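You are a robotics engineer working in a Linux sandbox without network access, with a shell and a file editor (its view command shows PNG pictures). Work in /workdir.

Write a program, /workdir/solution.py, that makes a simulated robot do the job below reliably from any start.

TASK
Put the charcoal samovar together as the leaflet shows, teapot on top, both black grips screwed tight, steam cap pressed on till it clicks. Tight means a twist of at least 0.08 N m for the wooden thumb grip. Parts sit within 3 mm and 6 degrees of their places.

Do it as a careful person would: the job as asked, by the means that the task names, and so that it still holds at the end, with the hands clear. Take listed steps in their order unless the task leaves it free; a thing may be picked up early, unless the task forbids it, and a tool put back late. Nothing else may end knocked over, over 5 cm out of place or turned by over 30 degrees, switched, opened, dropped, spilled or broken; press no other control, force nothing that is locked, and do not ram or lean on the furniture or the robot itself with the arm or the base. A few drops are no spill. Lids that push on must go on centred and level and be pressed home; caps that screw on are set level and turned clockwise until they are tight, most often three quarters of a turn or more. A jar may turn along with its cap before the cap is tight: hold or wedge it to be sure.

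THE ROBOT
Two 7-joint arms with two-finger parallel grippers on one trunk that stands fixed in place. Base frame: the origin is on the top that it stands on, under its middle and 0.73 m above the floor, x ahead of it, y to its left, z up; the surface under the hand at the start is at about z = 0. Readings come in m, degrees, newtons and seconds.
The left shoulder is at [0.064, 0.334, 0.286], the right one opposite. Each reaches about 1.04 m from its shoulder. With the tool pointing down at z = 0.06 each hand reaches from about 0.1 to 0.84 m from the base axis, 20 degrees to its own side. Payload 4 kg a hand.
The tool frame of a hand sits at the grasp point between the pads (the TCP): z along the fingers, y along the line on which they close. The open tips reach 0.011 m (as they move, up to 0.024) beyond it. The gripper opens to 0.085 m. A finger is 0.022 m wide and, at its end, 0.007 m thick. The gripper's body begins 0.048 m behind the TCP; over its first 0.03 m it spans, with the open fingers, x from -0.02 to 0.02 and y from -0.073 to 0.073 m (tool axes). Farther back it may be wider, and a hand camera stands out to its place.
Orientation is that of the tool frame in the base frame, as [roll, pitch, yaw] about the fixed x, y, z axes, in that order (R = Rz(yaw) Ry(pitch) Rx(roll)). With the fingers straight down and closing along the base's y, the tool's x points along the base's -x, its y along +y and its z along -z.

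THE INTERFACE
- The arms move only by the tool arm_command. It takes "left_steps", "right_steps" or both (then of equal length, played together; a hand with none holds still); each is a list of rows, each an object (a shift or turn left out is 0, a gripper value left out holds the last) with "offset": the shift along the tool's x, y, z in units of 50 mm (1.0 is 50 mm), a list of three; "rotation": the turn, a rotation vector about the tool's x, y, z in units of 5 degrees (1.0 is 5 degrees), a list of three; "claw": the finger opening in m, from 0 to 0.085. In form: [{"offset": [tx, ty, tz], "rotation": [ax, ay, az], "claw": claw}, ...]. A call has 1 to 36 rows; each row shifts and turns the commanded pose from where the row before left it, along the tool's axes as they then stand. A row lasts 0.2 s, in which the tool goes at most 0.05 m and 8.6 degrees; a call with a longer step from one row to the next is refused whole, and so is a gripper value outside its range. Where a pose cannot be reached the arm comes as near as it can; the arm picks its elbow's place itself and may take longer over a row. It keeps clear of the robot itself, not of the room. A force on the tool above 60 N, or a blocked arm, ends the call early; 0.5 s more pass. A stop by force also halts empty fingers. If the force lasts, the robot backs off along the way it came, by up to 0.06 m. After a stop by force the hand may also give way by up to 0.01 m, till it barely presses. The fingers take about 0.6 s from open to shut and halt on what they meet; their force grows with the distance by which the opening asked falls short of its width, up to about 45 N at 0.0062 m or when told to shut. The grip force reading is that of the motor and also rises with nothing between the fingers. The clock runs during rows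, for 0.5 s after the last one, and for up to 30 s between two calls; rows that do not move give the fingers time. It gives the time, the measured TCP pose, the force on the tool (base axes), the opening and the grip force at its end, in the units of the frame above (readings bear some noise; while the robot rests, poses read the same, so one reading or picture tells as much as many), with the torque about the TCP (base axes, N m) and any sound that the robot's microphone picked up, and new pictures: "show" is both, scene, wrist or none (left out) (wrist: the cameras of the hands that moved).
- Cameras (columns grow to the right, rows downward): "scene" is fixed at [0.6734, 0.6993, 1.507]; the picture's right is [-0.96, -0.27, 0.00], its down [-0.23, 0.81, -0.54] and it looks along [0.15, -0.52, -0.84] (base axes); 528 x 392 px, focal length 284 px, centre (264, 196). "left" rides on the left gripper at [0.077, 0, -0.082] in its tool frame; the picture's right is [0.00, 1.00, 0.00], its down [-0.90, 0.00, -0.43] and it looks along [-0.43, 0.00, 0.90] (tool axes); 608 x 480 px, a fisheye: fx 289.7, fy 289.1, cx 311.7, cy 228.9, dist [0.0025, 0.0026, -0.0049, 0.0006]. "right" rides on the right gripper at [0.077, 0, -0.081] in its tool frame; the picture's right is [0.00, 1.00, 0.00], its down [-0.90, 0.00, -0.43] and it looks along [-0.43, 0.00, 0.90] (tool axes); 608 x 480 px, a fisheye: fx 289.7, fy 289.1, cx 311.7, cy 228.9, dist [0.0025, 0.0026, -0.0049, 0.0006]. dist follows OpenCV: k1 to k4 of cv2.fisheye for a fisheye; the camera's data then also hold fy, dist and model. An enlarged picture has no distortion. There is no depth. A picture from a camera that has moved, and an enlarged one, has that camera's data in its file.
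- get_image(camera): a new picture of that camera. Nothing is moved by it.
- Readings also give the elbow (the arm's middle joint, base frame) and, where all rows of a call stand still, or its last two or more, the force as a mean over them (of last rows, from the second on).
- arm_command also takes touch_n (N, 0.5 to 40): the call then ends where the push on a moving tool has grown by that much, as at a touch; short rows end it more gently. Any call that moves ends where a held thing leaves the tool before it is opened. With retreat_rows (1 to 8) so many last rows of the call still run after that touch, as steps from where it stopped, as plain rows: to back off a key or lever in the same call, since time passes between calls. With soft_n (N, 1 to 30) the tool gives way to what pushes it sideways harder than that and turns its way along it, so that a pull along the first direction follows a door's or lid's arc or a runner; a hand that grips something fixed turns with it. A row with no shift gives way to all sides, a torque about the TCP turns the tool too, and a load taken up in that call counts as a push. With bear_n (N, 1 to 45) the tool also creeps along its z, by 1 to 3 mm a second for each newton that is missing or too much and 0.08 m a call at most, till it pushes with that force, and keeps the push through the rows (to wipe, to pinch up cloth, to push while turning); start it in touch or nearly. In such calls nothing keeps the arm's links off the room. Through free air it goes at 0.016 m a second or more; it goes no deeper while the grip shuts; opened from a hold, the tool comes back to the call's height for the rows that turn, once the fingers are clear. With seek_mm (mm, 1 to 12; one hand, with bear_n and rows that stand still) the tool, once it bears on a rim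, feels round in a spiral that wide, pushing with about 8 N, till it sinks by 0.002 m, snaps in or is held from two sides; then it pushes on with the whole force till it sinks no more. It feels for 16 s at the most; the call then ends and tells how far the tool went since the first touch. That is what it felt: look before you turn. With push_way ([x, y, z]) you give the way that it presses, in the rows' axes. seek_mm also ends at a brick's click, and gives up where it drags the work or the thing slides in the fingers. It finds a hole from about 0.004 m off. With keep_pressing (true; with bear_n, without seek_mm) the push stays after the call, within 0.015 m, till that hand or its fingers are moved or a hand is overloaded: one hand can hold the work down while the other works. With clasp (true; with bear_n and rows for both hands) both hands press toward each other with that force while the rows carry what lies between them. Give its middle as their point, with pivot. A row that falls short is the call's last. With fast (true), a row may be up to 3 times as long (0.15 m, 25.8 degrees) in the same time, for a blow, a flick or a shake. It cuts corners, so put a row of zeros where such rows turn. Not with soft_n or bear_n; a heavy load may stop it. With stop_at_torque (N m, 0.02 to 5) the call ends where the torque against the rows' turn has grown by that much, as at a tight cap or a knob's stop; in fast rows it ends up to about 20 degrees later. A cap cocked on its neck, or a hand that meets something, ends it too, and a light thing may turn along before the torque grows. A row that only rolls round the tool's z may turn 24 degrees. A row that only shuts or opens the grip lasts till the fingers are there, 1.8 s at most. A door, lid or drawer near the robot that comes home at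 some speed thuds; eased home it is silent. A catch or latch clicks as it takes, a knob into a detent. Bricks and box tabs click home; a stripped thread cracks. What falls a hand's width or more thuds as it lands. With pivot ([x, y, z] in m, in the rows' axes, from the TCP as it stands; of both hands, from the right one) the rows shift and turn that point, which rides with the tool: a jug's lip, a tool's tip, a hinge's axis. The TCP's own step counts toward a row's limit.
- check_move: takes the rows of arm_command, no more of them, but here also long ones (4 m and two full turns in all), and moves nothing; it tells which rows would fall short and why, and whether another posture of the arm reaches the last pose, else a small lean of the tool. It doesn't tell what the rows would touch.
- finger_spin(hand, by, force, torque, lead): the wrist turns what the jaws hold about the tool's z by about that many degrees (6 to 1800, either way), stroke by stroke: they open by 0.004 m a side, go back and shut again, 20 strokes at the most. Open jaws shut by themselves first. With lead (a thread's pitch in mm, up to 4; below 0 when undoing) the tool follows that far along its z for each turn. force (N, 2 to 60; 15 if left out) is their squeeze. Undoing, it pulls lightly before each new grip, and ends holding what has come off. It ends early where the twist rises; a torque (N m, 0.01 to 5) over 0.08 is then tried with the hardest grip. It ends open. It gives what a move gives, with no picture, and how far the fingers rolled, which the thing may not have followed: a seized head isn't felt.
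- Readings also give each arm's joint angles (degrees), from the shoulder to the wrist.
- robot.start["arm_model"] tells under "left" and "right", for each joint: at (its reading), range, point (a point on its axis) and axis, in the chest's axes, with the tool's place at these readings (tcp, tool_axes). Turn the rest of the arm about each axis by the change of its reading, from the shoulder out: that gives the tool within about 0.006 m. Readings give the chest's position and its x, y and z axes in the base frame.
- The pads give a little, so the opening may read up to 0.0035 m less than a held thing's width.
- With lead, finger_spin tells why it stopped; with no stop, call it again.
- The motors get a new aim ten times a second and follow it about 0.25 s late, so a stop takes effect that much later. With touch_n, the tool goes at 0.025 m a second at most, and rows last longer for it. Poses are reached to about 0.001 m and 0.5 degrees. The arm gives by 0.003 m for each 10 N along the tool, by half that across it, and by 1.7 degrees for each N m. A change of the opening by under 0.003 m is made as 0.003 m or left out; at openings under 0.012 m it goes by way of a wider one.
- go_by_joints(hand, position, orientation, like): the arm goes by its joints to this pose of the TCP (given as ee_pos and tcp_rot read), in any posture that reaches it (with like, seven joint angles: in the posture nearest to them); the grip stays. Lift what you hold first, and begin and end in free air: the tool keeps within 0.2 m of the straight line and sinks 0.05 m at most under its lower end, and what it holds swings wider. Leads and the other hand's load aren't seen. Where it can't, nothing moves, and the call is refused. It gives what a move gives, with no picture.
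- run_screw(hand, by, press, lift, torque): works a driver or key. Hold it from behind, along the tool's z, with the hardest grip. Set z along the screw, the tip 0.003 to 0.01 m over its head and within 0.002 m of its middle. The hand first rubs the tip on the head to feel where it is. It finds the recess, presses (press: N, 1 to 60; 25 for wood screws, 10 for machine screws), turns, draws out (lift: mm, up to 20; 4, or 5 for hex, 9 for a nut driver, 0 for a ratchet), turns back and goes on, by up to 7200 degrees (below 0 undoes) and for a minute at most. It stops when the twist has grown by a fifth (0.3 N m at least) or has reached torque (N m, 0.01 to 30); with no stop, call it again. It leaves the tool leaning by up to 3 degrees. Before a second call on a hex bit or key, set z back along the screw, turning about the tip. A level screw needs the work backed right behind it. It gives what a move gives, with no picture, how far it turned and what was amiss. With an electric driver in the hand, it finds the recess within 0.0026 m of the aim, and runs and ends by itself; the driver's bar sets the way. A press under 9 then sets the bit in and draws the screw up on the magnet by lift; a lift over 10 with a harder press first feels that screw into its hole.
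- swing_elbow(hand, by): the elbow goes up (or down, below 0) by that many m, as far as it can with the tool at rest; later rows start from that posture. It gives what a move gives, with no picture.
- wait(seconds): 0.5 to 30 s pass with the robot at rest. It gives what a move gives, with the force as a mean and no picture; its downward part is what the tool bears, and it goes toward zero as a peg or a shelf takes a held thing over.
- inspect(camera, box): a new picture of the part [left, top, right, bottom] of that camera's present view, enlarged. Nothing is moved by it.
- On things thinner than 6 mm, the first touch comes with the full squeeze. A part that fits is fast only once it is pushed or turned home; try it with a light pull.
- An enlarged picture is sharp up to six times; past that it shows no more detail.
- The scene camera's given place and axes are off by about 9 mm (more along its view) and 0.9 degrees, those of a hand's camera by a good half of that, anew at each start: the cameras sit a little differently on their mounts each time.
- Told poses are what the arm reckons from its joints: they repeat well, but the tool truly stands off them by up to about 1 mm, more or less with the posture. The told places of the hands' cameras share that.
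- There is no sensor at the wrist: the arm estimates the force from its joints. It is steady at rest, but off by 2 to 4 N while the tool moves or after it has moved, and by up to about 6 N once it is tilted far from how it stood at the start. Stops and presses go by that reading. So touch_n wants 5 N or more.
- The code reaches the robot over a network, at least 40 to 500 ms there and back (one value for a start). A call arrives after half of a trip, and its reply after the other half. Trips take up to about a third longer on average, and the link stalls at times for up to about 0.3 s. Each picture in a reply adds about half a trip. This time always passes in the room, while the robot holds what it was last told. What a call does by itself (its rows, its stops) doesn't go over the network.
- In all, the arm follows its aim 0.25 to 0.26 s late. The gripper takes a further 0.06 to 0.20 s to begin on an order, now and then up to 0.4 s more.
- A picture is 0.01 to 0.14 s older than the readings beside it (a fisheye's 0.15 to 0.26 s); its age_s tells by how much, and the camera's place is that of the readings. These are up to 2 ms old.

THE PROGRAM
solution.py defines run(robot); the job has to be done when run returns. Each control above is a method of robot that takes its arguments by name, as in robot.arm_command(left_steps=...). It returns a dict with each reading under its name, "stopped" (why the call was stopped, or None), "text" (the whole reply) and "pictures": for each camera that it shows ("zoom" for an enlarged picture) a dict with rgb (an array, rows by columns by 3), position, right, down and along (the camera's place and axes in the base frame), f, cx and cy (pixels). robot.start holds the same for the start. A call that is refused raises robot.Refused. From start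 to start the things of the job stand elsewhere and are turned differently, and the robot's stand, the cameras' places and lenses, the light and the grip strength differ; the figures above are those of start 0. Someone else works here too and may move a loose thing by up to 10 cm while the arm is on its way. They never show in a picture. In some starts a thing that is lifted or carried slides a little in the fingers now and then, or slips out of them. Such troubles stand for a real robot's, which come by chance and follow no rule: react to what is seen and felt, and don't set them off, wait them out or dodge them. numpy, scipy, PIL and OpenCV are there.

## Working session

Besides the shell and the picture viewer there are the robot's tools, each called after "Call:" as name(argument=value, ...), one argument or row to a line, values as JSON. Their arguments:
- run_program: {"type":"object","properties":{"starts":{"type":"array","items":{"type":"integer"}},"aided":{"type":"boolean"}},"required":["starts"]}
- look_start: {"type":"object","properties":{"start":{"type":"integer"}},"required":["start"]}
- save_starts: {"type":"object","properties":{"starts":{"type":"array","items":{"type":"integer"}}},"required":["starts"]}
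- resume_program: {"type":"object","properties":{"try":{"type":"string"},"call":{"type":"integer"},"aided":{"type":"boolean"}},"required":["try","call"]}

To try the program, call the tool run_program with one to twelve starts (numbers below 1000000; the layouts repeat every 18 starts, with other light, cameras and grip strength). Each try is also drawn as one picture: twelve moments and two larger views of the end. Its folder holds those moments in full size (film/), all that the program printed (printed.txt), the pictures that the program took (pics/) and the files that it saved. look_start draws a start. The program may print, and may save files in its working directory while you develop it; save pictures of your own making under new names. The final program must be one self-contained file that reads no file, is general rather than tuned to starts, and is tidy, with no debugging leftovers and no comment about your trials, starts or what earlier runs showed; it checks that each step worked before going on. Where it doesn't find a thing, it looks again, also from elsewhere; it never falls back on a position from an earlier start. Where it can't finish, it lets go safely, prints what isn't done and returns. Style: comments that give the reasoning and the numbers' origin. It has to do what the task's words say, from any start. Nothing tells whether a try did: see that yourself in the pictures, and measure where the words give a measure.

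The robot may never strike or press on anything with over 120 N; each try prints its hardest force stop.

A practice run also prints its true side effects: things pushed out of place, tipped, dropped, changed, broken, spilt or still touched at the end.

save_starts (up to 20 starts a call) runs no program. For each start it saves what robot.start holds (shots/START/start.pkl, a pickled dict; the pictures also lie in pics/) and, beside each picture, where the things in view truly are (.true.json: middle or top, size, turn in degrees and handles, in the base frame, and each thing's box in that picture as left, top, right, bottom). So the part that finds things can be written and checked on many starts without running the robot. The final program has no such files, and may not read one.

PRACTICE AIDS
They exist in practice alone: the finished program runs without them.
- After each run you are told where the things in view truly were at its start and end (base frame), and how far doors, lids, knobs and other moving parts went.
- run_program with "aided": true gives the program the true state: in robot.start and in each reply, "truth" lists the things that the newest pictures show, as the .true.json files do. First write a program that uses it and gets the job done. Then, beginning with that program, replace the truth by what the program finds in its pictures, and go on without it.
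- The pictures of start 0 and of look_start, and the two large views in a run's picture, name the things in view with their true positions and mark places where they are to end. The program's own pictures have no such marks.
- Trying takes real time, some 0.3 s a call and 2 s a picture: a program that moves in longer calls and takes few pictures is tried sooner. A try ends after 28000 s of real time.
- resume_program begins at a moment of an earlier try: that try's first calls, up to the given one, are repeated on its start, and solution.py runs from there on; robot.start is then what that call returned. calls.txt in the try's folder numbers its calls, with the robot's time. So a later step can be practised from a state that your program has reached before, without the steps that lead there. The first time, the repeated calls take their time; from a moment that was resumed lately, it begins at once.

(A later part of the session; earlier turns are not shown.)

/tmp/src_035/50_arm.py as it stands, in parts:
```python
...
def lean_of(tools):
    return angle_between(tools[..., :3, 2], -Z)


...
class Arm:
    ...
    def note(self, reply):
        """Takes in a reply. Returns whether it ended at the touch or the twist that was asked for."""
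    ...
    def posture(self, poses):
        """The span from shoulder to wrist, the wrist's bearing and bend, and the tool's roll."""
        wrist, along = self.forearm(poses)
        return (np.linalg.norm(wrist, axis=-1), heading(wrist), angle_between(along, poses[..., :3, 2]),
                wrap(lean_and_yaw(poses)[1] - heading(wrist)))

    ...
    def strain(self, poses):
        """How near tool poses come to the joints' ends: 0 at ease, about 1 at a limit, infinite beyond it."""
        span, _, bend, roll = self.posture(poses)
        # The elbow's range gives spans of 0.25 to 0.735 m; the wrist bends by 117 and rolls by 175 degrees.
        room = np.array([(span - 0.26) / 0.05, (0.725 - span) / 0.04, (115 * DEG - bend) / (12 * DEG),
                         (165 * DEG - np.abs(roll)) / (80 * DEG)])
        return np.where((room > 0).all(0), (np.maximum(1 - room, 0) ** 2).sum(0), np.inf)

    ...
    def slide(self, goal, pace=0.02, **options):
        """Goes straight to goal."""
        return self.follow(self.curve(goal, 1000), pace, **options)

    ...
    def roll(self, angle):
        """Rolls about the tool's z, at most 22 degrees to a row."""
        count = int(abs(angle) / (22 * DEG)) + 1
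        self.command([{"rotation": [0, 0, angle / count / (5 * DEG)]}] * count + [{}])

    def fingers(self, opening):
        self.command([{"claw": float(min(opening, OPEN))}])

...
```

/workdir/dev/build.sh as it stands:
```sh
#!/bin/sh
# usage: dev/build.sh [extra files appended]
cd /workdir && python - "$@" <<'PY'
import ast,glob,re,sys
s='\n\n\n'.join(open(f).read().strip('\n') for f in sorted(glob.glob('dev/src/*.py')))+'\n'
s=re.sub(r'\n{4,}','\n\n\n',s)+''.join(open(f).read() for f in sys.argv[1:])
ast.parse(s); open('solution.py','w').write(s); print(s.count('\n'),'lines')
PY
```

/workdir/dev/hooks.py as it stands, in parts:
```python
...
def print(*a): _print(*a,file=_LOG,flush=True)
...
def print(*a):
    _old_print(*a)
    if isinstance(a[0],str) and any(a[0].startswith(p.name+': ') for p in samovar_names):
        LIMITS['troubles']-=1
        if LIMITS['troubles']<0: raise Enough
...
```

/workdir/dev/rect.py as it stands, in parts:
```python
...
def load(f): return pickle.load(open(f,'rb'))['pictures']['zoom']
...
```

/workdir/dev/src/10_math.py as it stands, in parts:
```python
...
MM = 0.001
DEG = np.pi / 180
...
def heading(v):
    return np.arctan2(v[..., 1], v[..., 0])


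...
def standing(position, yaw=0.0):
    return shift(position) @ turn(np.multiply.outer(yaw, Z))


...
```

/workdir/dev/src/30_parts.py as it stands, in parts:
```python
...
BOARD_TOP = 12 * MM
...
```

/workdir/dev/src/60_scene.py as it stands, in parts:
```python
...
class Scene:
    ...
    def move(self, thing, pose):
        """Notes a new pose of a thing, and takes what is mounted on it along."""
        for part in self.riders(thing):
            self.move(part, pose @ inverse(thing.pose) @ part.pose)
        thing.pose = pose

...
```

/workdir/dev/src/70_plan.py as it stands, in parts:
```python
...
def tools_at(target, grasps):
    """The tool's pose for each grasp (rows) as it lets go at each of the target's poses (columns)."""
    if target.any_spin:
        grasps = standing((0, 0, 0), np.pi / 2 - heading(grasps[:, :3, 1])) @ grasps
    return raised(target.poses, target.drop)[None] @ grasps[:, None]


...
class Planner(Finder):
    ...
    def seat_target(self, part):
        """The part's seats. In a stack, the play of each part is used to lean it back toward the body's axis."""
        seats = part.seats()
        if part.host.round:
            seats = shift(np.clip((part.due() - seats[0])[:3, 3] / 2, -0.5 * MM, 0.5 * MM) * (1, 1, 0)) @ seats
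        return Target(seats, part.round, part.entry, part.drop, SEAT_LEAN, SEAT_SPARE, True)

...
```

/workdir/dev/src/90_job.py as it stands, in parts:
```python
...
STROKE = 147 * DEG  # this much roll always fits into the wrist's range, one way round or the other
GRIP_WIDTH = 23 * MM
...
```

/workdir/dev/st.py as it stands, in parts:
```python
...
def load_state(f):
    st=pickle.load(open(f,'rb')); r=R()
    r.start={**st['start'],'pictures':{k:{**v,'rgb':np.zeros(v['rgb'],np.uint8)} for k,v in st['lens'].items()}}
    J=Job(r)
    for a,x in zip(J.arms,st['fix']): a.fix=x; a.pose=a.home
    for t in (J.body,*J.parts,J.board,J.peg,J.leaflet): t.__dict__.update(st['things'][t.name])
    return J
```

Call:
run_program(
  starts=[362,372,377,376,375,369,366,371,367,363,368,373],
)

```text
start 362: the simulator could not run this start; take another

start 372: the program ran to its end; ended at 1246 s after 576 calls; force stops 0; side effects: none; picture: runs/046_start372/film.png
truly, at the start (base frame, m): charcoal samovar middle [0.453, -0.073, 0.112], turned -135.0 degrees; tap key middle [0.703, -0.086, 0.042], turned 49.0 degrees; ring cover middle [0.609, -0.271, 0.025], turned 130.0 degrees; chimney damper middle [0.655, -0.486, 0.019], turned 109.0 degrees; teapot crown middle [0.619, 0.007, 0.035], turned 47.0 degrees; brewing teapot middle [0.381, 0.154, 0.045], turned 138.0 degrees; leaf infuser middle [0.169, 0.347, 0.025], turned -33.0 degrees; teapot cover middle [0.233, 0.161, 0.027], turned 115.0 degrees; wooden thumb grip middle [0.755, -0.261, 0.025], turned -41.0 degrees; wooden thumb grip middle [0.656, -0.143, 0.025], turned 44.0 degrees; steam cap middle [0.793, -0.239, 0.021], turned 148.0 degrees; samovar leaflet middle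 [0.472, -0.543, 0.133], turned 138.0 degrees; samovar board middle [0.456, -0.039, 0.018], turned 135.0 degrees
truly, at the end (base frame, m): charcoal samovar middle [0.453, -0.073, 0.112], turned -135.0 degrees; tap key middle [0.404, -0.025, 0.12], turned 45.0 degrees; ring cover middle [0.474, -0.096, 0.184], turned -136.0 degrees; chimney damper middle [0.474, -0.095, 0.217], turned 133.0 degrees; teapot crown middle [0.474, -0.095, 0.22], turned 46.0 degrees; brewing teapot middle [0.474, -0.095, 0.27], turned -135.0 degrees; leaf infuser middle [0.473, -0.095, 0.285], turned -34.0 degrees; teapot cover middle [0.473, -0.095, 0.311], turned 115.0 degrees; wooden thumb grip middle [0.513, -0.057, 0.196], turned -42.0 degrees; wooden thumb grip middle [0.434, -0.134, 0.196], turned 28.0 degrees; steam cap middle [0.435, -0.056, 0.192], turned 149.0 degrees; samovar leaflet middle [0.472, -0.543, 0.133], turned 138.0 degrees
teapot crown: it is no longer where it was
brewing teapot: the hand cannot bring it to its place as it is held
The samovar is put together.

start 377: the program ran to its end; ended at 1140 s after 575 calls; force stops 0; side effects: none; picture: runs/046_start377/film.png
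truly, at the start (base frame, m): charcoal samovar middle [0.436, -0.06, 0.112], turned 133.0 degrees; tap key middle [0.606, 0.065, 0.03], turned -91.0 degrees; ring cover middle [0.563, -0.229, 0.025], turned -124.0 degrees; chimney damper middle [0.697, -0.419, 0.025], turned -90.0 degrees; teapot crown middle [0.47, 0.152, 0.035], turned 147.0 degrees; brewing teapot middle [0.283, 0.09, 0.045], turned 169.0 degrees; leaf infuser middle [0.329, 0.32, 0.031], turned -119.0 degrees; teapot cover middle [0.365, 0.23, 0.027], turned 166.0 degrees; wooden thumb grip middle [0.792, -0.162, 0.025], turned -136.0 degrees; wooden thumb grip middle [0.54, -0.416, 0.013], turned 88.0 degrees; steam cap middle [0.684, -0.195, 0.021], turned -138.0 degrees; samovar board middle [0.461, -0.036, 0.018], turned 133.0 degrees; samovar leaflet middle [0.397, -0.509, 0.133], turned 151.0 degrees
truly, at the end (base frame, m): charcoal samovar middle [0.436, -0.058, 0.112], turned 134.0 degrees; tap key middle [0.485, -0.011, 0.12], turned -43.0 degrees; ring cover middle [0.414, -0.08, 0.184], turned 134.0 degrees; teapot crown middle [0.414, -0.08, 0.22], turned 143.0 degrees; brewing teapot middle [0.414, -0.079, 0.27], turned 134.0 degrees; leaf infuser middle [0.415, -0.08, 0.285], turned -113.0 degrees; teapot cover middle [0.415, -0.08, 0.311], turned 163.0 degrees; wooden thumb grip middle [0.376, -0.04, 0.196], turned -167.0 degrees; wooden thumb grip middle [0.452, -0.119, 0.196], turned -113.0 degrees; steam cap middle [0.454, -0.042, 0.192], turned -143.0 degrees; samovar leaflet middle [0.397, -0.509, 0.133], turned 151.0 degrees
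The samovar is put together.

start 376: the simulator could not run this start; take another

start 375: the simulator could not run this start; take another

start 369: the program ran to its end; ended at 1429 s after 607 calls; force stops 0; side effects: none; picture: runs/046_start369/film.png
truly, at the start (base frame, m): charcoal samovar middle [0.447, -0.096, 0.112], turned -53.0 degrees; tap key middle [0.772, -0.311, 0.042], turned 44.0 degrees; ring cover middle [0.579, -0.285, 0.025], turned 118.0 degrees; chimney damper middle [0.725, -0.132, 0.025], turned -107.0 degrees; teapot crown middle [0.483, 0.186, 0.03], turned -140.0 degrees; brewing teapot middle [0.194, 0.135, 0.045], turned -166.0 degrees; leaf infuser middle [0.298, -0.01, 0.031], turned 63.0 degrees; teapot cover middle [0.228, 0.304, 0.027], turned 139.0 degrees; wooden thumb grip middle [0.849, -0.246, 0.025], turned 0.0 degrees; wooden thumb grip middle [0.71, -0.379, 0.025], turned -103.0 degrees; steam cap middle [0.632, -0.021, 0.021], turned -56.0 degrees; samovar leaflet middle [0.429, -0.473, 0.133], turned 135.0 degrees; samovar board middle [0.469, -0.053, 0.018], turned 136.0 degrees
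truly, at the end (base frame, m): charcoal samovar middle [0.447, -0.095, 0.112], turned -53.0 degrees; tap key middle [0.392, -0.137, 0.12], turned -52.0 degrees; ring cover middle [0.471, -0.077, 0.184], turned -53.0 degrees; teapot crown middle [0.471, -0.076, 0.22], turned -150.0 degrees; brewing teapot middle [0.47, -0.077, 0.27], turned -53.0 degrees; leaf infuser middle [0.47, -0.077, 0.285], turned 69.0 degrees; teapot cover middle [0.47, -0.076, 0.311], turned 129.0 degrees; wooden thumb grip middle [0.503, -0.121, 0.196], turned 161.0 degrees; wooden thumb grip middle [0.438, -0.033, 0.196], turned -96.0 degrees; steam cap middle [0.426, -0.11, 0.192], turned -47.0 degrees; samovar leaflet middle [0.429, -0.473, 0.133], turned 135.0 degrees
tap key: the right arm was stopped (stopped in row 4 (right hand): the held thing left the tool; the commanded pose is now the measured one)
right thumb grip: the fingers did not close on it
right thumb grip: it is no longer where it was
The samovar is put together.

start 366: the program ran to its end; ended at 1569 s after 755 calls; force stops 0; side effects: none; picture: runs/046_start366/film.png
truly, at the start (base frame, m): charcoal samovar middle [0.511, -0.033, 0.112], turned 46.0 degrees; tap key middle [0.693, -0.187, 0.042], turned 118.0 degrees; ring cover middle [0.595, -0.305, 0.025], turned -40.0 degrees; chimney damper middle [0.424, -0.233, 0.025], turned -164.0 degrees; teapot crown middle [0.335, -0.101, 0.035], turned -125.0 degrees; brewing teapot middle [0.211, 0.036, 0.045], turned 82.0 degrees; leaf infuser middle [0.318, 0.312, 0.031], turned -168.0 degrees; teapot cover middle [0.305, 0.181, 0.027], turned 151.0 degrees; wooden thumb grip middle [0.727, -0.404, 0.025], turned -146.0 degrees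; wooden thumb grip middle [0.779, -0.304, 0.025], turned 132.0 degrees; steam cap middle [0.858, -0.211, 0.021], turned 48.0 degrees; samovar leaflet middle [0.453, -0.523, 0.133], turned 145.0 degrees; samovar board middle [0.465, -0.046, 0.018], turned 135.0 degrees
truly, at the end (base frame, m): charcoal samovar middle [0.506, -0.039, 0.112], turned 45.0 degrees; tap key middle [0.555, -0.088, 0.12], turned -135.0 degrees; ring cover middle [0.485, -0.017, 0.184], turned 44.0 degrees; teapot crown middle [0.484, -0.017, 0.22], turned -125.0 degrees; brewing teapot middle [0.484, -0.018, 0.27], turned 44.0 degrees; leaf infuser middle [0.484, -0.018, 0.285], turned -168.0 degrees; teapot cover middle [0.485, -0.018, 0.311], turned 153.0 degrees; wooden thumb grip middle [0.445, -0.055, 0.196], turned -57.0 degrees; wooden thumb grip middle [0.525, 0.021, 0.196], turned 145.0 degrees; steam cap middle [0.523, -0.057, 0.192], turned 62.0 degrees; samovar leaflet middle [0.453, -0.523, 0.133], turned 145.0 degrees
left thumb grip: the samovar has shifted under the hand
steam cap: the right arm was stopped (stopped in row 4 (right hand): the held thing left the tool; the commanded pose is now the measured one)
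leaf infuser: the body is not found
leaf infuser: the body is not found
leaf infuser: the body is not found
teapot cover: the left arm was stopped (stopped in row 12 (left hand): the held thing left the tool; the commanded pose is now the measured one)
The samovar is put together.

start 371: the program ran to its end; ended at 1159 s after 558 calls; force stops 0; side effects: none; picture: runs/046_start371/film.png
truly, at the start (base frame, m): charcoal samovar middle [0.476, -0.045, 0.112], turned 131.0 degrees; tap key middle [0.701, -0.182, 0.042], turned 73.0 degrees; ring cover middle [0.572, -0.247, 0.025], turned 134.0 degrees; chimney damper middle [0.766, -0.36, 0.025], turned -1.0 degrees; teapot crown middle [0.28, 0.23, 0.035], turned 126.0 degrees; brewing teapot middle [0.203, 0.162, 0.045], turned 132.0 degrees; leaf infuser middle [0.263, 0.006, 0.031], turned -32.0 degrees; teapot cover middle [0.22, 0.34, 0.027], turned 53.0 degrees; wooden thumb grip middle [0.793, -0.184, 0.025], turned 92.0 degrees; wooden thumb grip middle [0.649, -0.159, 0.025], turned 165.0 degrees; steam cap middle [0.601, -0.422, 0.021], turned 168.0 degrees; samovar board middle [0.449, -0.04, 0.018], turned 134.0 degrees; samovar leaflet middle [0.403, -0.541, 0.133], turned 127.0 degrees
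truly, at the end (base frame, m): charcoal samovar middle [0.476, -0.045, 0.112], turned 131.0 degrees; tap key middle [0.528, 0.0, 0.12], turned 131.0 degrees; ring cover middle [0.453, -0.064, 0.184], turned 131.0 degrees; teapot crown middle [0.453, -0.065, 0.22], turned 122.0 degrees; brewing teapot middle [0.453, -0.066, 0.27], turned 131.0 degrees; leaf infuser middle [0.452, -0.065, 0.285], turned -36.0 degrees; teapot cover middle [0.452, -0.064, 0.311], turned 49.0 degrees; wooden thumb grip middle [0.488, -0.106, 0.196], turned 85.0 degrees; wooden thumb grip middle [0.417, -0.023, 0.196], turned 165.0 degrees; steam cap middle [0.494, -0.028, 0.192], turned 166.0 degrees; samovar leaflet middle [0.403, -0.541, 0.133], turned 127.0 degrees
ring cover: the right arm was stopped (stopped in row 7 (right hand): the held thing left the tool; the commanded pose is now the measured one)
ring cover: the right arm was stopped (stopped in row 6 (right hand): the held thing left the tool; the commanded pose is now the measured one)
left thumb grip: the right arm was stopped (stopped in row 5 (right hand): the held thing left the tool; the commanded pose is now the measured one)
The samovar is put together.

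start 367: the program ran to its end; ended at 2056 s after 990 calls; force stops 0; side effects: none; picture: runs/046_start367/film.png
truly, at the start (base frame, m): charcoal samovar middle [0.488, -0.152, 0.112], turned -141.0 degrees; tap key middle [0.658, -0.022, 0.042], turned -120.0 degrees; ring cover middle [0.636, -0.306, 0.025], turned 133.0 degrees; chimney damper middle [0.674, -0.468, 0.025], turned 66.0 degrees; teapot crown middle [0.235, 0.14, 0.035], turned -166.0 degrees; brewing teapot middle [0.315, -0.023, 0.045], turned 155.0 degrees; leaf infuser middle [0.44, 0.216, 0.031], turned -135.0 degrees; teapot cover middle [0.548, 0.053, 0.027], turned 76.0 degrees; wooden thumb grip middle [0.803, -0.21, 0.025], turned 106.0 degrees; wooden thumb grip middle [0.866, -0.277, 0.025], turned 174.0 degrees; steam cap middle [0.723, -0.101, 0.021], turned -95.0 degrees; samovar board middle [0.515, -0.097, 0.018], turned 133.0 degrees; samovar leaflet middle [0.447, -0.474, 0.133], turned 130.0 degrees
truly, at the end (base frame, m): charcoal samovar middle [0.501, -0.155, 0.112], turned -147.0 degrees; tap key middle [0.464, -0.097, 0.12], turned -149.0 degrees; ring cover middle [0.519, -0.181, 0.184], turned -147.0 degrees; chimney damper middle [0.519, -0.18, 0.217], turned 74.0 degrees; teapot crown middle [0.519, -0.181, 0.22], turned -163.0 degrees; brewing teapot middle [0.309, 0.255, 0.045], turned 150.0 degrees; leaf infuser middle [0.44, 0.216, 0.031], turned -135.0 degrees; teapot cover middle [0.548, 0.053, 0.027], turned 76.0 degrees; wooden thumb grip middle [0.472, -0.211, 0.196], turned 108.0 degrees; wooden thumb grip middle [0.565, -0.151, 0.196], turned 177.0 degrees; steam cap middle [0.489, -0.135, 0.192], turned -92.0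 degrees; samovar leaflet middle [0.447, -0.474, 0.133], turned 130.0 degrees
right thumb grip: the samovar has shifted under the hand
chimney damper: the fingers did not close on it
chimney damper: it is no longer where it was
brewing teapot: given up
Not done: brewing teapot, leaf infuser, teapot cover

start 363: the simulator could not run this start; take another

start 368: the simulator could not run this start; take another

start 373: the simulator could not run this start; take another
```

```bash
cd /workdir; ls runs/046_start367; head -c 1500 runs/046_start367/calls.txt; echo; grep -n "finger_spin" runs/046_start367/calls.txt | cut -c1-260
```

```text
calls.txt
film
film.png
pics
printed.txt
solution.py
1 6.0 s arm_command
2 15.7 s go_by_joints
3 20.3 s arm_command
4 29.9 s go_by_joints
5 30.1 s get_image
6 30.5 s get_image
7 31.0 s check_move
8 34.3 s arm_command
9 34.5 s inspect
10 35.6 s check_move
11 39.0 s arm_command
12 39.2 s check_move
13 45.6 s arm_command
14 45.8 s inspect
15 46.5 s check_move
16 50.4 s arm_command
17 50.7 s inspect
18 51.0 s get_image
19 51.7 s check_move
20 53.9 s arm_command
21 54.1 s inspect
22 54.4 s get_image
23 55.1 s check_move
24 59.1 s arm_command
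25 59.3 s inspect
26 60.1 s get_image
27 60.5 s check_move
28 65.2 s arm_command
29 65.5 s check_move
30 69.0 s arm_command
31 69.2 s inspect
32 70.0 s check_move
33 73.9 s arm_command
34 74.1 s inspect
35 74.9 s check_move
36 77.0 s arm_command
37 77.2 s inspect
38 77.9 s check_move
39 81.8 s arm_command
40 82.1 s inspect
41 82.9 s get_image
42 85.0 s check_move
43 88.0 s arm_command
44 88.2 s get_image
45 88.5 s check_move
46 92.8 s arm_command
47 93.2 s get_image
48 94.8 s check_move
49 98.6 s arm_command
50 99.3 s check_move
51 103.5 s arm_command
52 103.9 s get_image
53 104.7 s inspect
54 106.5 s inspect
55 117.5 s inspect
56 118.1 s get_image
57 121.2 s inspect
58 127.2 s inspect
59 127.9 s get_image
60 130.1 s inspect
61 142.7 s inspect
62 143.3 s get_image
63 144.8 s inspect
64 157.7 s inspect
65 162.7 s check_move
66 166.8 s arm_command
67 167.5 s check_move
68 171.1 s arm_command
69 171.4 s get_image
70 172.6 s inspect
71 176.2 s inspect
72 183.4 s inspect
73 191.2 s inspect
74 196.9 s
195:195 473.5 s finger_spin
269:269 625.9 s finger_spin
271:271 637.2 s finger_spin
273:273 648.4 s finger_spin
275:275 659.6 s finger_spin
277:277 670.9 s finger_spin
279:279 687.1 s finger_spin
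297:297 726.1 s finger_spin
```

View /workdir/runs/046_start367/film.png

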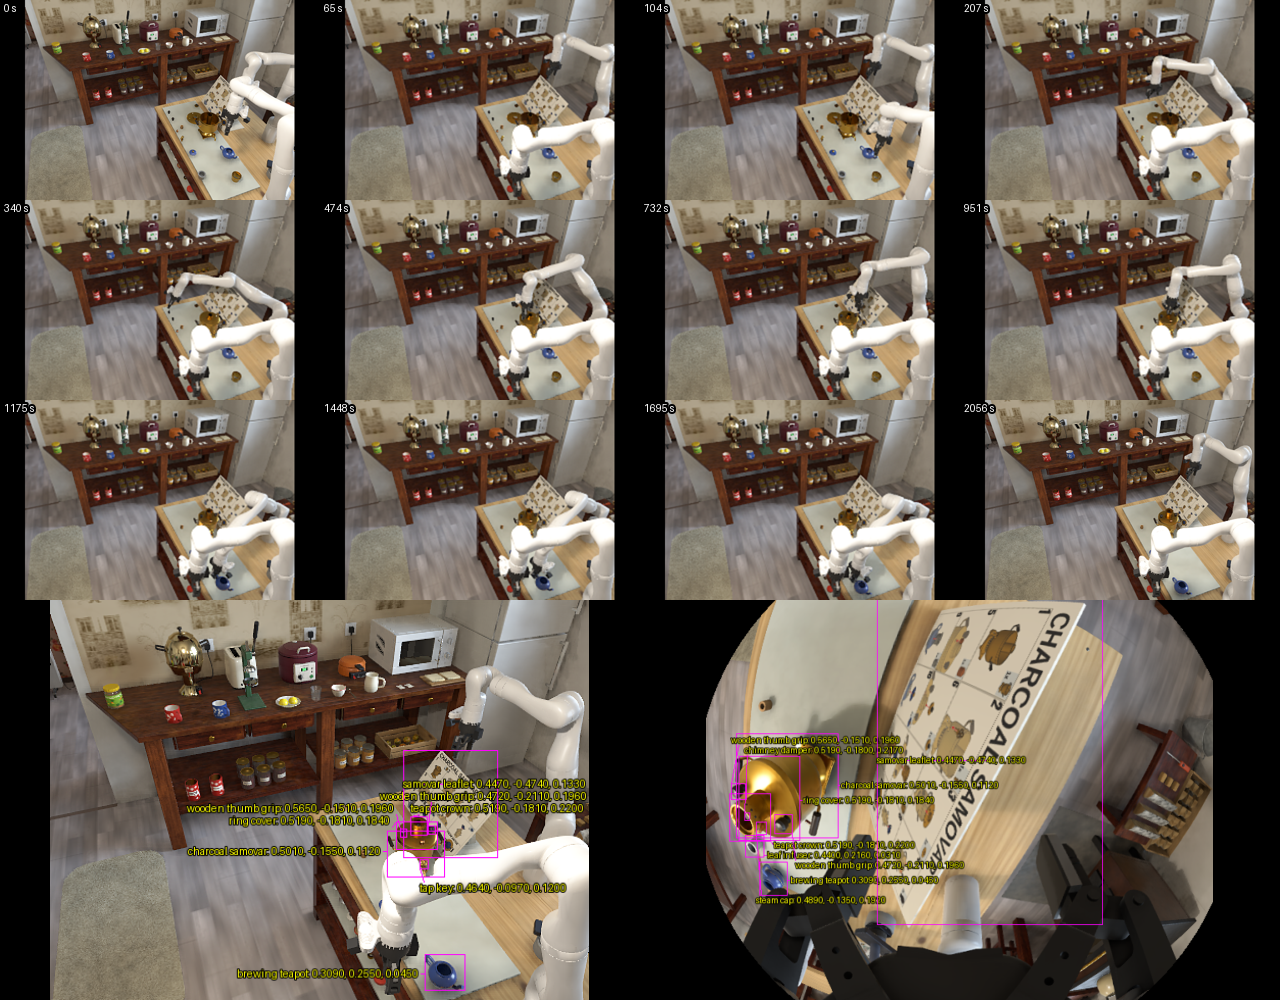

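```bash
cd /workdir; export OMP_NUM_THREADS=1; cat dev/st.py; cat > dev/t30.py <<'EOF'
exec(open('dev/st.py').read())
J=load_state('runs/044_start115/state_455_brewing_teapot.pkl')
J.move(J.body, standing((0.519,-0.181,BOARD_TOP),-147*DEG))
pot=J.pot
t=J.seat_target(pot)
print(t.poses[:,:3,3], heading(t.poses[0][:3,0])/DEG)
g,w,c,f=J.grasps[pot]
print(len(g), np.unique(f))
for fam in np.unique(f):
    k=np.flatnonzero(f==fam); k=k[c[k].argmin()]
    tool=tools_at(t,g[k][None])[0,0]
    print(fam, 'lean %.0f'%(lean_of(tool)/DEG), tool[:3,3], [(a.side, np.round(a.posture(tool),2), float(a.strain(tool))) for a in J.arms])
EOF
python dev/t30.py
```

```text
exec(open('/workdir/dev/dv.py').read())
class R: pass
def load_state(f):
    st=pickle.load(open(f,'rb')); r=R()
    r.start={**st['start'],'pictures':{k:{**v,'rgb':np.zeros(v['rgb'],np.uint8)} for k,v in st['lens'].items()}}
    J=Job(r)
    for a,x in zip(J.arms,st['fix']): a.fix=x; a.pose=a.home
    for t in (J.body,*J.parts,J.board,J.peg,J.leaflet): t.__dict__.update(st['things'][t.name])
    return J
[[ 0.519  -0.1813  0.237 ]] -147.0
3180 [-170 -160 -150 -140 -130 -120 -110 -100  -90  -80  -70  -60  -50  -40  -30  -20  -10    0   10   20   30   40   50   60   70   80   90  100  110  120  130  140  150  160  170  180]
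-170 lean 170 [ 0.5667 -0.1503  0.2457] [('left', array([ 0.77, -0.84,  2.  , -1.72]), inf), ('right', array([ 0.59,  0.31,  2.78, -2.88]), inf)]
-160 lean 160 [ 0.5643 -0.1519  0.2465] [('left', array([ 0.76, -0.92,  1.97, -1.64]), inf), ('right', array([ 0.54,  0.28,  2.77, -2.84]), inf)]
-150 lean 150 [ 0.5619 -0.1534  0.2478] [('left', array([ 0.75, -1.  ,  1.93, -1.57]), inf), ('right', array([ 0.49,  0.24,  2.74, -2.8 ]), inf)]
-140 lean 140 [ 0.5593 -0.1551  0.2488] [('left', array([ 0.74, -1.07,  1.9 , -1.5 ]), inf), ('right', array([ 0.43,  0.19,  2.69, -2.76]), inf)]
-130 lean 130 [ 0.5567 -0.1568  0.2504] [('left', array([ 0.73, -1.13,  1.98, -1.44]), inf), ('right', array([ 0.38,  0.14,  2.61, -2.7 ]), inf)]
-120 lean 120 [ 0.5551 -0.1579  0.2532] [('left', array([ 0.72, -1.17,  1.96, -1.39]), 1.2964690069286542), ('right', array([ 0.33,  0.09,  2.49, -2.65]), inf)]
-110 lean 110 [ 0.5531 -0.1592  0.256 ] [('left', array([ 0.71, -1.21,  1.91, -1.36]), 0.7499627830412501), ('right', array([ 0.28,  0.04,  2.33, -2.6 ]), inf)]
-100 lean 100 [ 0.5523 -0.1597  0.2594] [('left', array([ 0.71, -1.23,  1.85, -1.34]), 0.3648607477976911), ('right', array([ 0.25,  0.  ,  2.11, -2.57]), inf)]
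-90 lean 90 [ 0.5529 -0.1593  0.263 ] [('left', array([ 0.7 , -1.23,  1.79, -1.33]), 0.20938425541180966), ('right', array([ 0.23, -0.  ,  1.8 , -2.56]), inf)]
-80 lean 80 [ 0.5523 -0.1597  0.2666] [('left', array([ 0.7 , -1.23,  1.74, -1.34]), 0.1987790940435582), ('right', array([ 0.23,  0.  ,  1.41, -2.57]), inf)]
-70 lean 70 [ 0.5531 -0.1592  0.27  ] [('left', array([ 0.7 , -1.21,  1.69, -1.36]), 0.2368601772664403), ('right', array([ 0.26,  0.04,  0.98, -2.6 ]), 1.6191201732812823)]
-60 lean 60 [ 0.5551 -0.1579  0.2728] [('left', array([ 0.71, -1.17,  1.67, -1.39]), 0.33423729930219354), ('right', array([ 0.3 ,  0.09,  0.6 , -2.65]), 0.7266409714925229)]
-50 lean 50 [ 0.5567 -0.1568  0.2756] [('left', array([ 0.71, -1.13,  1.66, -1.44]), 0.5306335445557853), ('right', array([ 0.35,  0.14,  0.33, -2.7 ]), 0.7639732790329506)]
-40 lean 40 [ 0.5593 -0.1551  0.2772] [('left', array([ 0.72, -1.07,  1.69, -1.5 ]), 0.8440655438439794), ('right', array([ 0.4 ,  0.19,  0.37, -2.76]), 0.8309371051506173)]
-30 lean 30 [ 0.5619 -0.1534  0.2782] [('left', array([ 0.73, -1.  ,  1.78, -1.57]), inf), ('right', array([ 0.46,  0.24,  0.6 , -2.8 ]), 0.8935709169744722)]
-20 lean 20 [ 0.5643 -0.1519  0.2795] [('left', array([ 0.74, -0.92,  1.91, -1.64]), inf), ('right', array([ 0.51,  0.28,  0.87, -2.84]), 0.9487717788147233)]
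-10 lean 10 [ 0.5667 -0.1503  0.2803] [('left', array([ 0.75, -0.84,  1.95, -1.72]), inf), ('right', array([ 0.57,  0.31,  1.14, -2.88]), 0.9963730453839319)]
0 lean 0 [ 0.5693 -0.1486  0.2805] [('left', array([ 0.77, -0.76,  1.98, -1.8 ]), inf), ('right', array([ 0.62,  0.34,  1.41, -2.91]), inf)]
10 lean 10 [ 0.5719 -0.147   0.2803] [('left', array([ 0.78, -0.68,  2.01, -1.88]), inf), ('right', array([ 0.66,  0.36,  1.68, -2.93]), inf)]
20 lean 20 [ 0.5743 -0.1454  0.2795] [('left', array([ 0.79, -0.61,  2.05, -1.95]), inf), ('right', array([ 0.7 ,  0.38,  1.99, -2.95]), inf)]
30 lean 30 [ 0.5767 -0.1439  0.2782] [('left', array([ 0.8 , -0.55,  2.08, -2.02]), inf), ('right', array([ 0.74,  0.39,  2.44, -2.96]), inf)]
40 lean 40 [ 0.5793 -0.1422  0.2772] [('left', array([ 0.81, -0.49,  2.11, -2.07]), inf), ('right', array([ 0.78,  0.41,  2.55, -2.97]), inf)]
50 lean 50 [ 0.5819 -0.1405  0.2756] [('left', array([ 0.82, -0.45,  2.13, -2.12]), inf), ('right', array([ 0.8 ,  0.41,  2.66, -2.98]), inf)]
60 lean 60 [ 0.5835 -0.1394  0.2728] [('left', array([ 0.83, -0.41,  2.16, -2.15]), inf), ('right', array([ 0.83,  0.42,  2.76, -2.99]), inf)]
70 lean 70 [ 0.5855 -0.1381  0.27  ] [('left', array([ 0.84, -0.39,  2.18, -2.18]), inf), ('right', array([ 0.84,  0.43,  2.86, -2.99]), inf)]
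80 lean 80 [ 0.5863 -0.1376  0.2666] [('left', array([ 0.84, -0.37,  2.19, -2.19]), inf), ('right', array([ 0.86,  0.43,  2.94, -2.99]), inf)]
90 lean 90 [ 0.5857 -0.138   0.263 ] [('left', array([ 0.84, -0.37,  2.19, -2.19]), inf), ('right', array([ 0.86,  0.43,  2.99, -2.99]), inf)]
100 lean 100 [ 0.5863 -0.1376  0.2594] [('left', array([ 0.84, -0.37,  2.2 , -2.19]), inf), ('right', array([ 0.86,  0.43,  2.97, -2.99]), inf)]
110 lean 110 [ 0.5855 -0.1381  0.256 ] [('left', array([ 0.84, -0.39,  2.19, -2.18]), inf), ('right', array([ 0.85,  0.43,  2.9 , -2.99]), inf)]
120 lean 120 [ 0.5835 -0.1394  0.2532] [('left', array([ 0.84, -0.41,  2.18, -2.15]), inf), ('right', array([ 0.84,  0.42,  2.81, -2.99]), inf)]
130 lean 130 [ 0.5819 -0.1405  0.2504] [('left', array([ 0.83, -0.45,  2.17, -2.12]), inf), ('right', array([ 0.82,  0.41,  2.71, -2.98]), inf)]
140 lean 140 [ 0.5793 -0.1422  0.2488] [('left', array([ 0.83, -0.49,  2.15, -2.07]), inf), ('right', array([ 0.79,  0.41,  2.61, -2.97]), inf)]
150 lean 150 [ 0.5767 -0.1439  0.2478] [('left', array([ 0.82, -0.55,  2.12, -2.02]), inf), ('right', array([ 0.76,  0.39,  2.5 , -2.96]), inf)]
160 lean 160 [ 0.5743 -0.1454  0.2465] [('left', array([ 0.81, -0.61,  2.1 , -1.95]), inf), ('right', array([ 0.72,  0.38,  2.59, -2.95]), inf)]
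170 lean 170 [ 0.5719 -0.147   0.2457] [('left', array([ 0.8 , -0.68,  2.07, -1.88]), inf), ('right', array([ 0.68,  0.36,  2.71, -2.93]), inf)]
180 lean 180 [ 0.5693 -0.1486  0.2455] [('left', array([ 0.78, -0.76,  2.03,  1.34]), inf), ('right', array([0.64, 0.34, 2.76, 0.24]), inf)]
```

```bash
cd /workdir; sed -n 235,300p runs/046_start367/calls.txt | tr '\n' ';'; echo; grep -n finger_spin runs/046_start3*/calls.txt | awk -F'[/:]' '{print $2, $5}' | tr '\n' ';'; ls runs/046_start367/pics | awk -F_ '$1>235 && $1<300' | tr '\n' ' '
```

```text
235 544.9 s arm_command;236 546.1 s arm_command;237 549.1 s arm_command;238 551.0 s arm_command;239 552.5 s arm_command;240 555.5 s arm_command;241 557.3 s arm_command;242 560.5 s arm_command;243 562.4 s arm_command;244 563.9 s arm_command;245 566.9 s arm_command;246 568.7 s arm_command;247 571.7 s arm_command;248 573.6 s arm_command;249 575.1 s arm_command;250 578.1 s arm_command;251 579.9 s arm_command;252 582.9 s arm_command;253 584.8 s arm_command;254 586.3 s arm_command;255 589.3 s arm_command;256 591.3 s arm_command;257 594.3 s arm_command;258 596.2 s arm_command;259 597.7 s arm_command;260 600.7 s arm_command;261 602.4 s arm_command;262 605.4 s arm_command;263 607.3 s arm_command;264 608.8 s arm_command;265 611.8 s arm_command;266 613.5 s arm_command;267 616.5 s arm_command;268 618.4 s arm_command;269 625.9 s finger_spin;270 629.7 s arm_command;271 637.2 s finger_spin;272 640.9 s arm_command;273 648.4 s finger_spin;274 652.1 s arm_command;275 659.6 s finger_spin;276 663.4 s arm_command;277 670.9 s finger_spin;278 674.6 s arm_command;279 687.1 s finger_spin;280 689.8 s arm_command;281 691.3 s arm_command;282 693.6 s arm_command;283 695.1 s arm_command;284 695.7 s check_move;285 698.0 s arm_command;286 698.4 s inspect;287 699.4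 s check_move;288 701.5 s arm_command;289 701.9 s inspect;290 703.9 s check_move;291 705.9 s arm_command;292 706.2 s inspect;293 707.2 s check_move;294 709.5 s arm_command;295 711.2 s arm_command;296 714.8 s arm_command;297 726.1 s finger_spin;298 728.0 s arm_command;299 729.4 s arm_command;300 731.9 s arm_command;
046_start366 216 514.4 s finger_spin;046_start366 218 525.7 s finger_spin;046_start366 220 536.9 s finger_spin;046_start366 222 548.2 s finger_spin;046_start366 224 559.5 s finger_spin;046_start366 226 578.3 s finger_spin;046_start366 244 617.4 s finger_spin;046_start366 317 778.4 s finger_spin;046_start367 195 473.5 s finger_spin;046_start367 269 625.9 s finger_spin;046_start367 271 637.2 s finger_spin;046_start367 273 648.4 s finger_spin;046_start367 275 659.6 s finger_spin;046_start367 277 670.9 s finger_spin;046_start367 279 687.1 s finger_spin;046_start367 297 726.1 s finger_spin;046_start369 213 539.9 s finger_spin;046_start369 215 551.6 s finger_spin;046_start369 217 568.8 s finger_spin;046_start369 346 878.1 s finger_spin;046_start369 348 889.8 s finger_spin;046_start369 350 905.6 s finger_spin;046_start371 265 580.8 s finger_spin;046_start371 339 745.4 s finger_spin;046_start372 185 456.0 s finger_spin;046_start372 259 613.6 s finger_spin;046_start377 277 579.5 s finger_spin;046_start377 279 595.4 s finger_spin;046_start377 353 739.0 s finger_spin;046_start377 355 753.8 s finger_spin;238_zoom.json 238_zoom.png 241_zoom.json 241_zoom.png 244_zoom.json 244_zoom.png 250_zoom.json 250_zoom.png 253_zoom.json 253_zoom.png 254_right.json 254_right.png 255_zoom.json 255_zoom.png 258_zoom.json 258_zoom.png 264_zoom.json 264_zoom.png 267_zoom.json 267_zoom.png 
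```

```bash
cd /workdir; python - <<'EOF'
import pickle
st=pickle.load(open('runs/044_start115/state_455_brewing_teapot.pkl','rb'))
print(st['start']['arm_model']['right']['range'])
EOF
cat > dev/e30.py <<'EOF'


def run(robot):
    def show(tag, r):
        t = robot.get_image(camera="right")["truth"]
        print(tag, {k: r.get(k) for k in ("time", "right_ee_pos", "right_tcp_rot", "right_ft_force", "right_ft_torque", "right_opening", "stopped", "fingers rolled", "heard")})
        print("    ", [(x["name"][:10], x["centre"], x["yaw"], x["tilt"]) for x in t if x["name"] in ("charcoal samovar", "ring cover", "wooden thumb grip")])
    show("start", robot.start)
    arm = Arm.__new__(Arm)
    arm.robot, arm.side, arm.clicked, arm.shoulder = robot, "right", False, np.array([0.06, -0.334, 0.286])
    arm.note(robot.start)
    tool = arm.pose
    for k in range(8):
        r = robot.finger_spin(hand="right", by=70, force=20, torque=0.15, lead=0.7)
        show("spin%d" % k, r)
        tight = arm.note(r)
        arm.slide(tool)
        if tight:
            break
EOF
dev/build.sh dev/e30.py
```

```text
[[-175.0, 175.0], [-126.0, 126.0], [-175.0, 175.0], [2.0, 145.0], [-175.0, 175.0], [-117.0, 117.0], [-175.0, 175.0]]
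2147 lines
```

Call:
resume_program(
  try="046_start367",
  call=268,
  aided=true,
)

```text
start 367: the program ran to its end; ended at 690 s after 19 calls; force stops 0; side effects: none; picture: runs/047_start367/film.png
truly, at the start (base frame, m): charcoal samovar middle [0.488, -0.152, 0.112], turned -141.0 degrees; tap key middle [0.658, -0.022, 0.042], turned -120.0 degrees; ring cover middle [0.636, -0.306, 0.025], turned 133.0 degrees; chimney damper middle [0.674, -0.468, 0.025], turned 66.0 degrees; teapot crown middle [0.235, 0.14, 0.035], turned -166.0 degrees; brewing teapot middle [0.315, -0.023, 0.045], turned 155.0 degrees; leaf infuser middle [0.44, 0.216, 0.031], turned -135.0 degrees; teapot cover middle [0.548, 0.053, 0.027], turned 76.0 degrees; wooden thumb grip middle [0.803, -0.21, 0.025], turned 106.0 degrees; wooden thumb grip middle [0.866, -0.277, 0.025], turned 174.0 degrees; steam cap middle [0.723, -0.101, 0.021], turned -95.0 degrees; samovar board middle [0.515, -0.097, 0.018], turned 133.0 degrees; samovar leaflet middle [0.447, -0.474, 0.133], turned 130.0 degrees
truly, at the end (base frame, m): charcoal samovar middle [0.501, -0.155, 0.112], turned -147.0 degrees; tap key middle [0.464, -0.097, 0.12], turned -149.0 degrees; ring cover middle [0.518, -0.18, 0.184], turned -149.0 degrees; chimney damper middle [0.673, -0.468, 0.025], turned 66.0 degrees; teapot crown middle [0.235, 0.14, 0.035], turned -166.0 degrees; brewing teapot middle [0.315, -0.023, 0.045], turned 155.0 degrees; leaf infuser middle [0.44, 0.216, 0.031], turned -135.0 degrees; teapot cover middle [0.548, 0.053, 0.027], turned 76.0 degrees; wooden thumb grip middle [0.47, -0.209, 0.196], turned 106.0 degrees; wooden thumb grip middle [0.565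, -0.152, 0.196], turned 175.0 degrees; steam cap middle [0.723, -0.101, 0.021], turned -95.0 degrees; samovar board middle [0.515, -0.097, 0.018], turned 133.0 degrees; samovar leaflet middle [0.447, -0.474, 0.133], turned 130.0 degrees
-147.0, 0), ('wooden thu', [0.471, -0.211, 0.197], 75.0, 0), ('wooden thu', [0.564, -0.152, 0.196], 176.0, 0)]
spin1 {'time': 637.2, 'right_ee_pos': [0.4657, -0.208, 0.2181], 'right_tcp_rot': [179.9, 0.1, -33.6], 'right_ft_force': [-0.8, 0.5, 3.4], 'right_ft_torque': [-0.07, 0.02, -0.24], 'right_opening': 0.0343, 'stopped': None, 'fingers rolled': 70.0, 'heard': None}
     [('charcoal s', [0.501, -0.155, 0.112], -147.0, 0), ('ring cover', [0.518, -0.182, 0.184], -147.0, 0), ('wooden thu', [0.471, -0.211, 0.196], 0.0, 0), ('wooden thu', [0.564, -0.152, 0.196], 176.0, 0)]
spin2 {'time': 648.4, 'right_ee_pos': [0.4643, -0.208, 0.2182], 'right_tcp_rot': [179.9, 0.6, -33.5], 'right_ft_force': [-2.2, -0.6, 0.2], 'right_ft_torque': [0.25, -0.2, -0.19], 'right_opening': 0.0343, 'stopped': None, 'fingers rolled': 70.0, 'heard': None}
     [('charcoal s', [0.501, -0.155, 0.112], -147.0, 0), ('ring cover', [0.518, -0.181, 0.184], -147.0, 0), ('wooden thu', [0.471, -0.211, 0.196], -74.0, 0), ('wooden thu', [0.564, -0.151, 0.196], 177.0, 0)]
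spin3 {'time': 659.6, 'right_ee_pos': [0.4652, -0.2078, 0.2186], 'right_tcp_rot': [-179.8, 0.1, -33.6], 'right_ft_force': [0.0, -0.8, 0.8], 'right_ft_torque': [0.32, 0.15, -0.17], 'right_opening': 0.0343, 'stopped': None, 'fingers rolled': 70.0, 'heard': None}
     [('charcoal s', [0.501, -0.155, 0.112], -147.0, 0), ('ring cover', [0.518, -0.182, 0.184], -148.0, 0), ('wooden thu', [0.471, -0.211, 0.196], -148.0, 0), ('wooden thu', [0.564, -0.152, 0.196], 176.0, 0)]
spin4 {'time': 670.7, 'right_ee_pos': [0.4645, -0.2081, 0.2184], 'right_tcp_rot': [179.7, 0.4, -33.8], 'right_ft_force': [-1.4, 0.7, 1.9], 'right_ft_torque': [0.03, -0.14, -0.19], 'right_opening': 0.0343, 'stopped': None, 'fingers rolled': 70.0, 'heard': None}
     [('charcoal s', [0.501, -0.155, 0.112], -147.0, 0), ('ring cover', [0.518, -0.182, 0.184], -146.0, 0), ('wooden thu', [0.472, -0.212, 0.196], 138.0, 0), ('wooden thu', [0.563, -0.151, 0.196], 178.0, 0)]
spin5 {'time': 686.9, 'right_ee_pos': [0.4632, -0.2094, 0.2192], 'right_tcp_rot': [-179.8, 0.1, 6.6], 'right_ft_force': [-0.8, 0.7, 2.2], 'right_ft_torque': [-0.01, -0.06, -0.15], 'right_opening': 0.0343, 'stopped': 'the twist at the wrist rose to the torque asked for', 'fingers rolled': 27.0, 'heard': None}
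     [('charcoal s', [0.501, -0.155, 0.112], -147.0, 0), ('ring cover', [0.518, -0.18, 0.184], -149.0, 0), ('wooden thu', [0.47, -0.209, 0.196], 106.0, 0), ('wooden thu', [0.565, -0.152, 0.196], 175.0, 0)]
```

```bash
cd /workdir; sed -n 226,240p runs/046_start367/calls.txt | tr '\n' ';'; cat runs/047_start367/printed.txt | head -4 | cut -c1-420
cat > dev/e31.py <<'EOF'


def run(robot):
    log = open("log.txt", "w")
    def show(tag, r, pic=False):
        print(tag, r["time"], r["right_ee_pos"], r["right_tcp_rot"], "F", r["right_ft_force"], "T", r["right_ft_torque"], r["right_opening"], r["right_gripper_force"], "J", r["right_joint angles"], r.get("heard") or "", r["stopped"] or "", file=log, flush=True)
        if pic:
            t = robot.get_image(camera="right")["truth"]
            print("    ", [(x["name"][:6], x["centre"], x["yaw"]) for x in t if x["name"] in ("charcoal samovar", "ring cover", "wooden thumb grip")], file=log, flush=True)
    show("start", robot.start, True)
    arm = Arm.__new__(Arm)
    arm.robot, arm.side, arm.clicked, arm.shoulder = robot, "right", False, np.array([0.06, -0.334, 0.286])
    arm.note(robot.start)
    tool = arm.pose
    for k in range(7):
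        arm.fingers(GRIP_WIDTH - 3 * MM); show("close", arm.reply)
        arm.roll(STROKE); show("roll ", arm.reply, True)
        arm.fingers(GRIP_WIDTH + 8 * MM); show("open ", arm.reply)
        arm.roll(-STROKE); show("back ", arm.reply)
        arm.slide(tool); show("slide", arm.reply, True)
EOF
dev/build.sh dev/e31.py
```

```text
226 528.4 s inspect;227 529.1 s check_move;228 531.5 s arm_command;229 531.8 s inspect;230 532.8 s check_move;231 535.1 s arm_command;232 536.6 s arm_command;233 540.2 s arm_command;234 541.9 s arm_command;235 544.9 s arm_command;236 546.1 s arm_command;237 549.1 s arm_command;238 551.0 s arm_command;239 552.5 s arm_command;240 555.5 s arm_command;start {'time': 618.4, 'right_ee_pos': [0.4628, -0.2099, 0.2184], 'right_tcp_rot': [-179.7, 0.1, 36.4], 'right_ft_force': [-1.1, 1.6, 1.5], 'right_ft_torque': [0.03, -0.05, -0.18], 'right_opening': 0.0316, 'stopped': None, 'fingers rolled': None, 'heard': None}
     [('charcoal s', [0.501, -0.155, 0.112], -147.0, 0), ('ring cover', [0.518, -0.181, 0.184], -153.0, 0), ('wooden thu', [0.469, -0.207, 0.197], 146.0, 0), ('wooden thu', [0.566, -0.156, 0.196], 171.0, 0)]
spin0 {'time': 626.0, 'right_ee_pos': [0.4649, -0.2086, 0.2182], 'right_tcp_rot': [-179.9, 0.3, -33.5], 'right_ft_force': [-1.9, 0.2, 1.3], 'right_ft_torque': [0.1, -0.11, -0.22], 'right_opening': 0.0343, 'stopped': None, 'fingers rolled': 70.0, 'heard': None}
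     [('charcoal s', [0.501, -0.155, 0.112], -147.0, 0), ('ring cover', [0.518, -0.182, 0.184], -147.0, 0), ('wooden thu', [0.471, -0.211, 0.197], 75.0, 0), ('wooden thu', [0.564, -0.152, 0.196], 176.0, 0)]
2148 lines
```

Call:
resume_program(
  try="046_start367",
  call=233,
  aided=true,
)

```text
start 367: the program ran to its end; ended at 617 s after 50 calls; force stops 0; side effects: none; picture: runs/048_start367/film.png
truly, at the start (base frame, m): charcoal samovar middle [0.488, -0.152, 0.112], turned -141.0 degrees; tap key middle [0.658, -0.022, 0.042], turned -120.0 degrees; ring cover middle [0.636, -0.306, 0.025], turned 133.0 degrees; chimney damper middle [0.674, -0.468, 0.025], turned 66.0 degrees; teapot crown middle [0.235, 0.14, 0.035], turned -166.0 degrees; brewing teapot middle [0.315, -0.023, 0.045], turned 155.0 degrees; leaf infuser middle [0.44, 0.216, 0.031], turned -135.0 degrees; teapot cover middle [0.548, 0.053, 0.027], turned 76.0 degrees; wooden thumb grip middle [0.803, -0.21, 0.025], turned 106.0 degrees; wooden thumb grip middle [0.866, -0.277, 0.025], turned 174.0 degrees; steam cap middle [0.723, -0.101, 0.021], turned -95.0 degrees; samovar board middle [0.515, -0.097, 0.018], turned 133.0 degrees; samovar leaflet middle [0.447, -0.474, 0.133], turned 130.0 degrees
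truly, at the end (base frame, m): charcoal samovar middle [0.5, -0.154, 0.112], turned -145.0 degrees; tap key middle [0.461, -0.098, 0.12], turned -148.0 degrees; ring cover middle [0.516, -0.18, 0.184], turned -151.0 degrees; chimney damper middle [0.674, -0.468, 0.025], turned 66.0 degrees; teapot crown middle [0.235, 0.14, 0.035], turned -166.0 degrees; brewing teapot middle [0.315, -0.023, 0.045], turned 155.0 degrees; leaf infuser middle [0.44, 0.216, 0.031], turned -135.0 degrees; teapot cover middle [0.548, 0.053, 0.027], turned 76.0 degrees; wooden thumb grip middle [0.468, -0.206, 0.197], turned 65.0 degrees; wooden thumb grip middle [0.565, -0.154, 0.196], turned 172.0 degrees; steam cap middle [0.723, -0.101, 0.021], turned -95.0 degrees; samovar board middle [0.515, -0.097, 0.018], turned 133.0 degrees; samovar leaflet middle [0.447, -0.474, 0.133], turned 130.0 degrees
```

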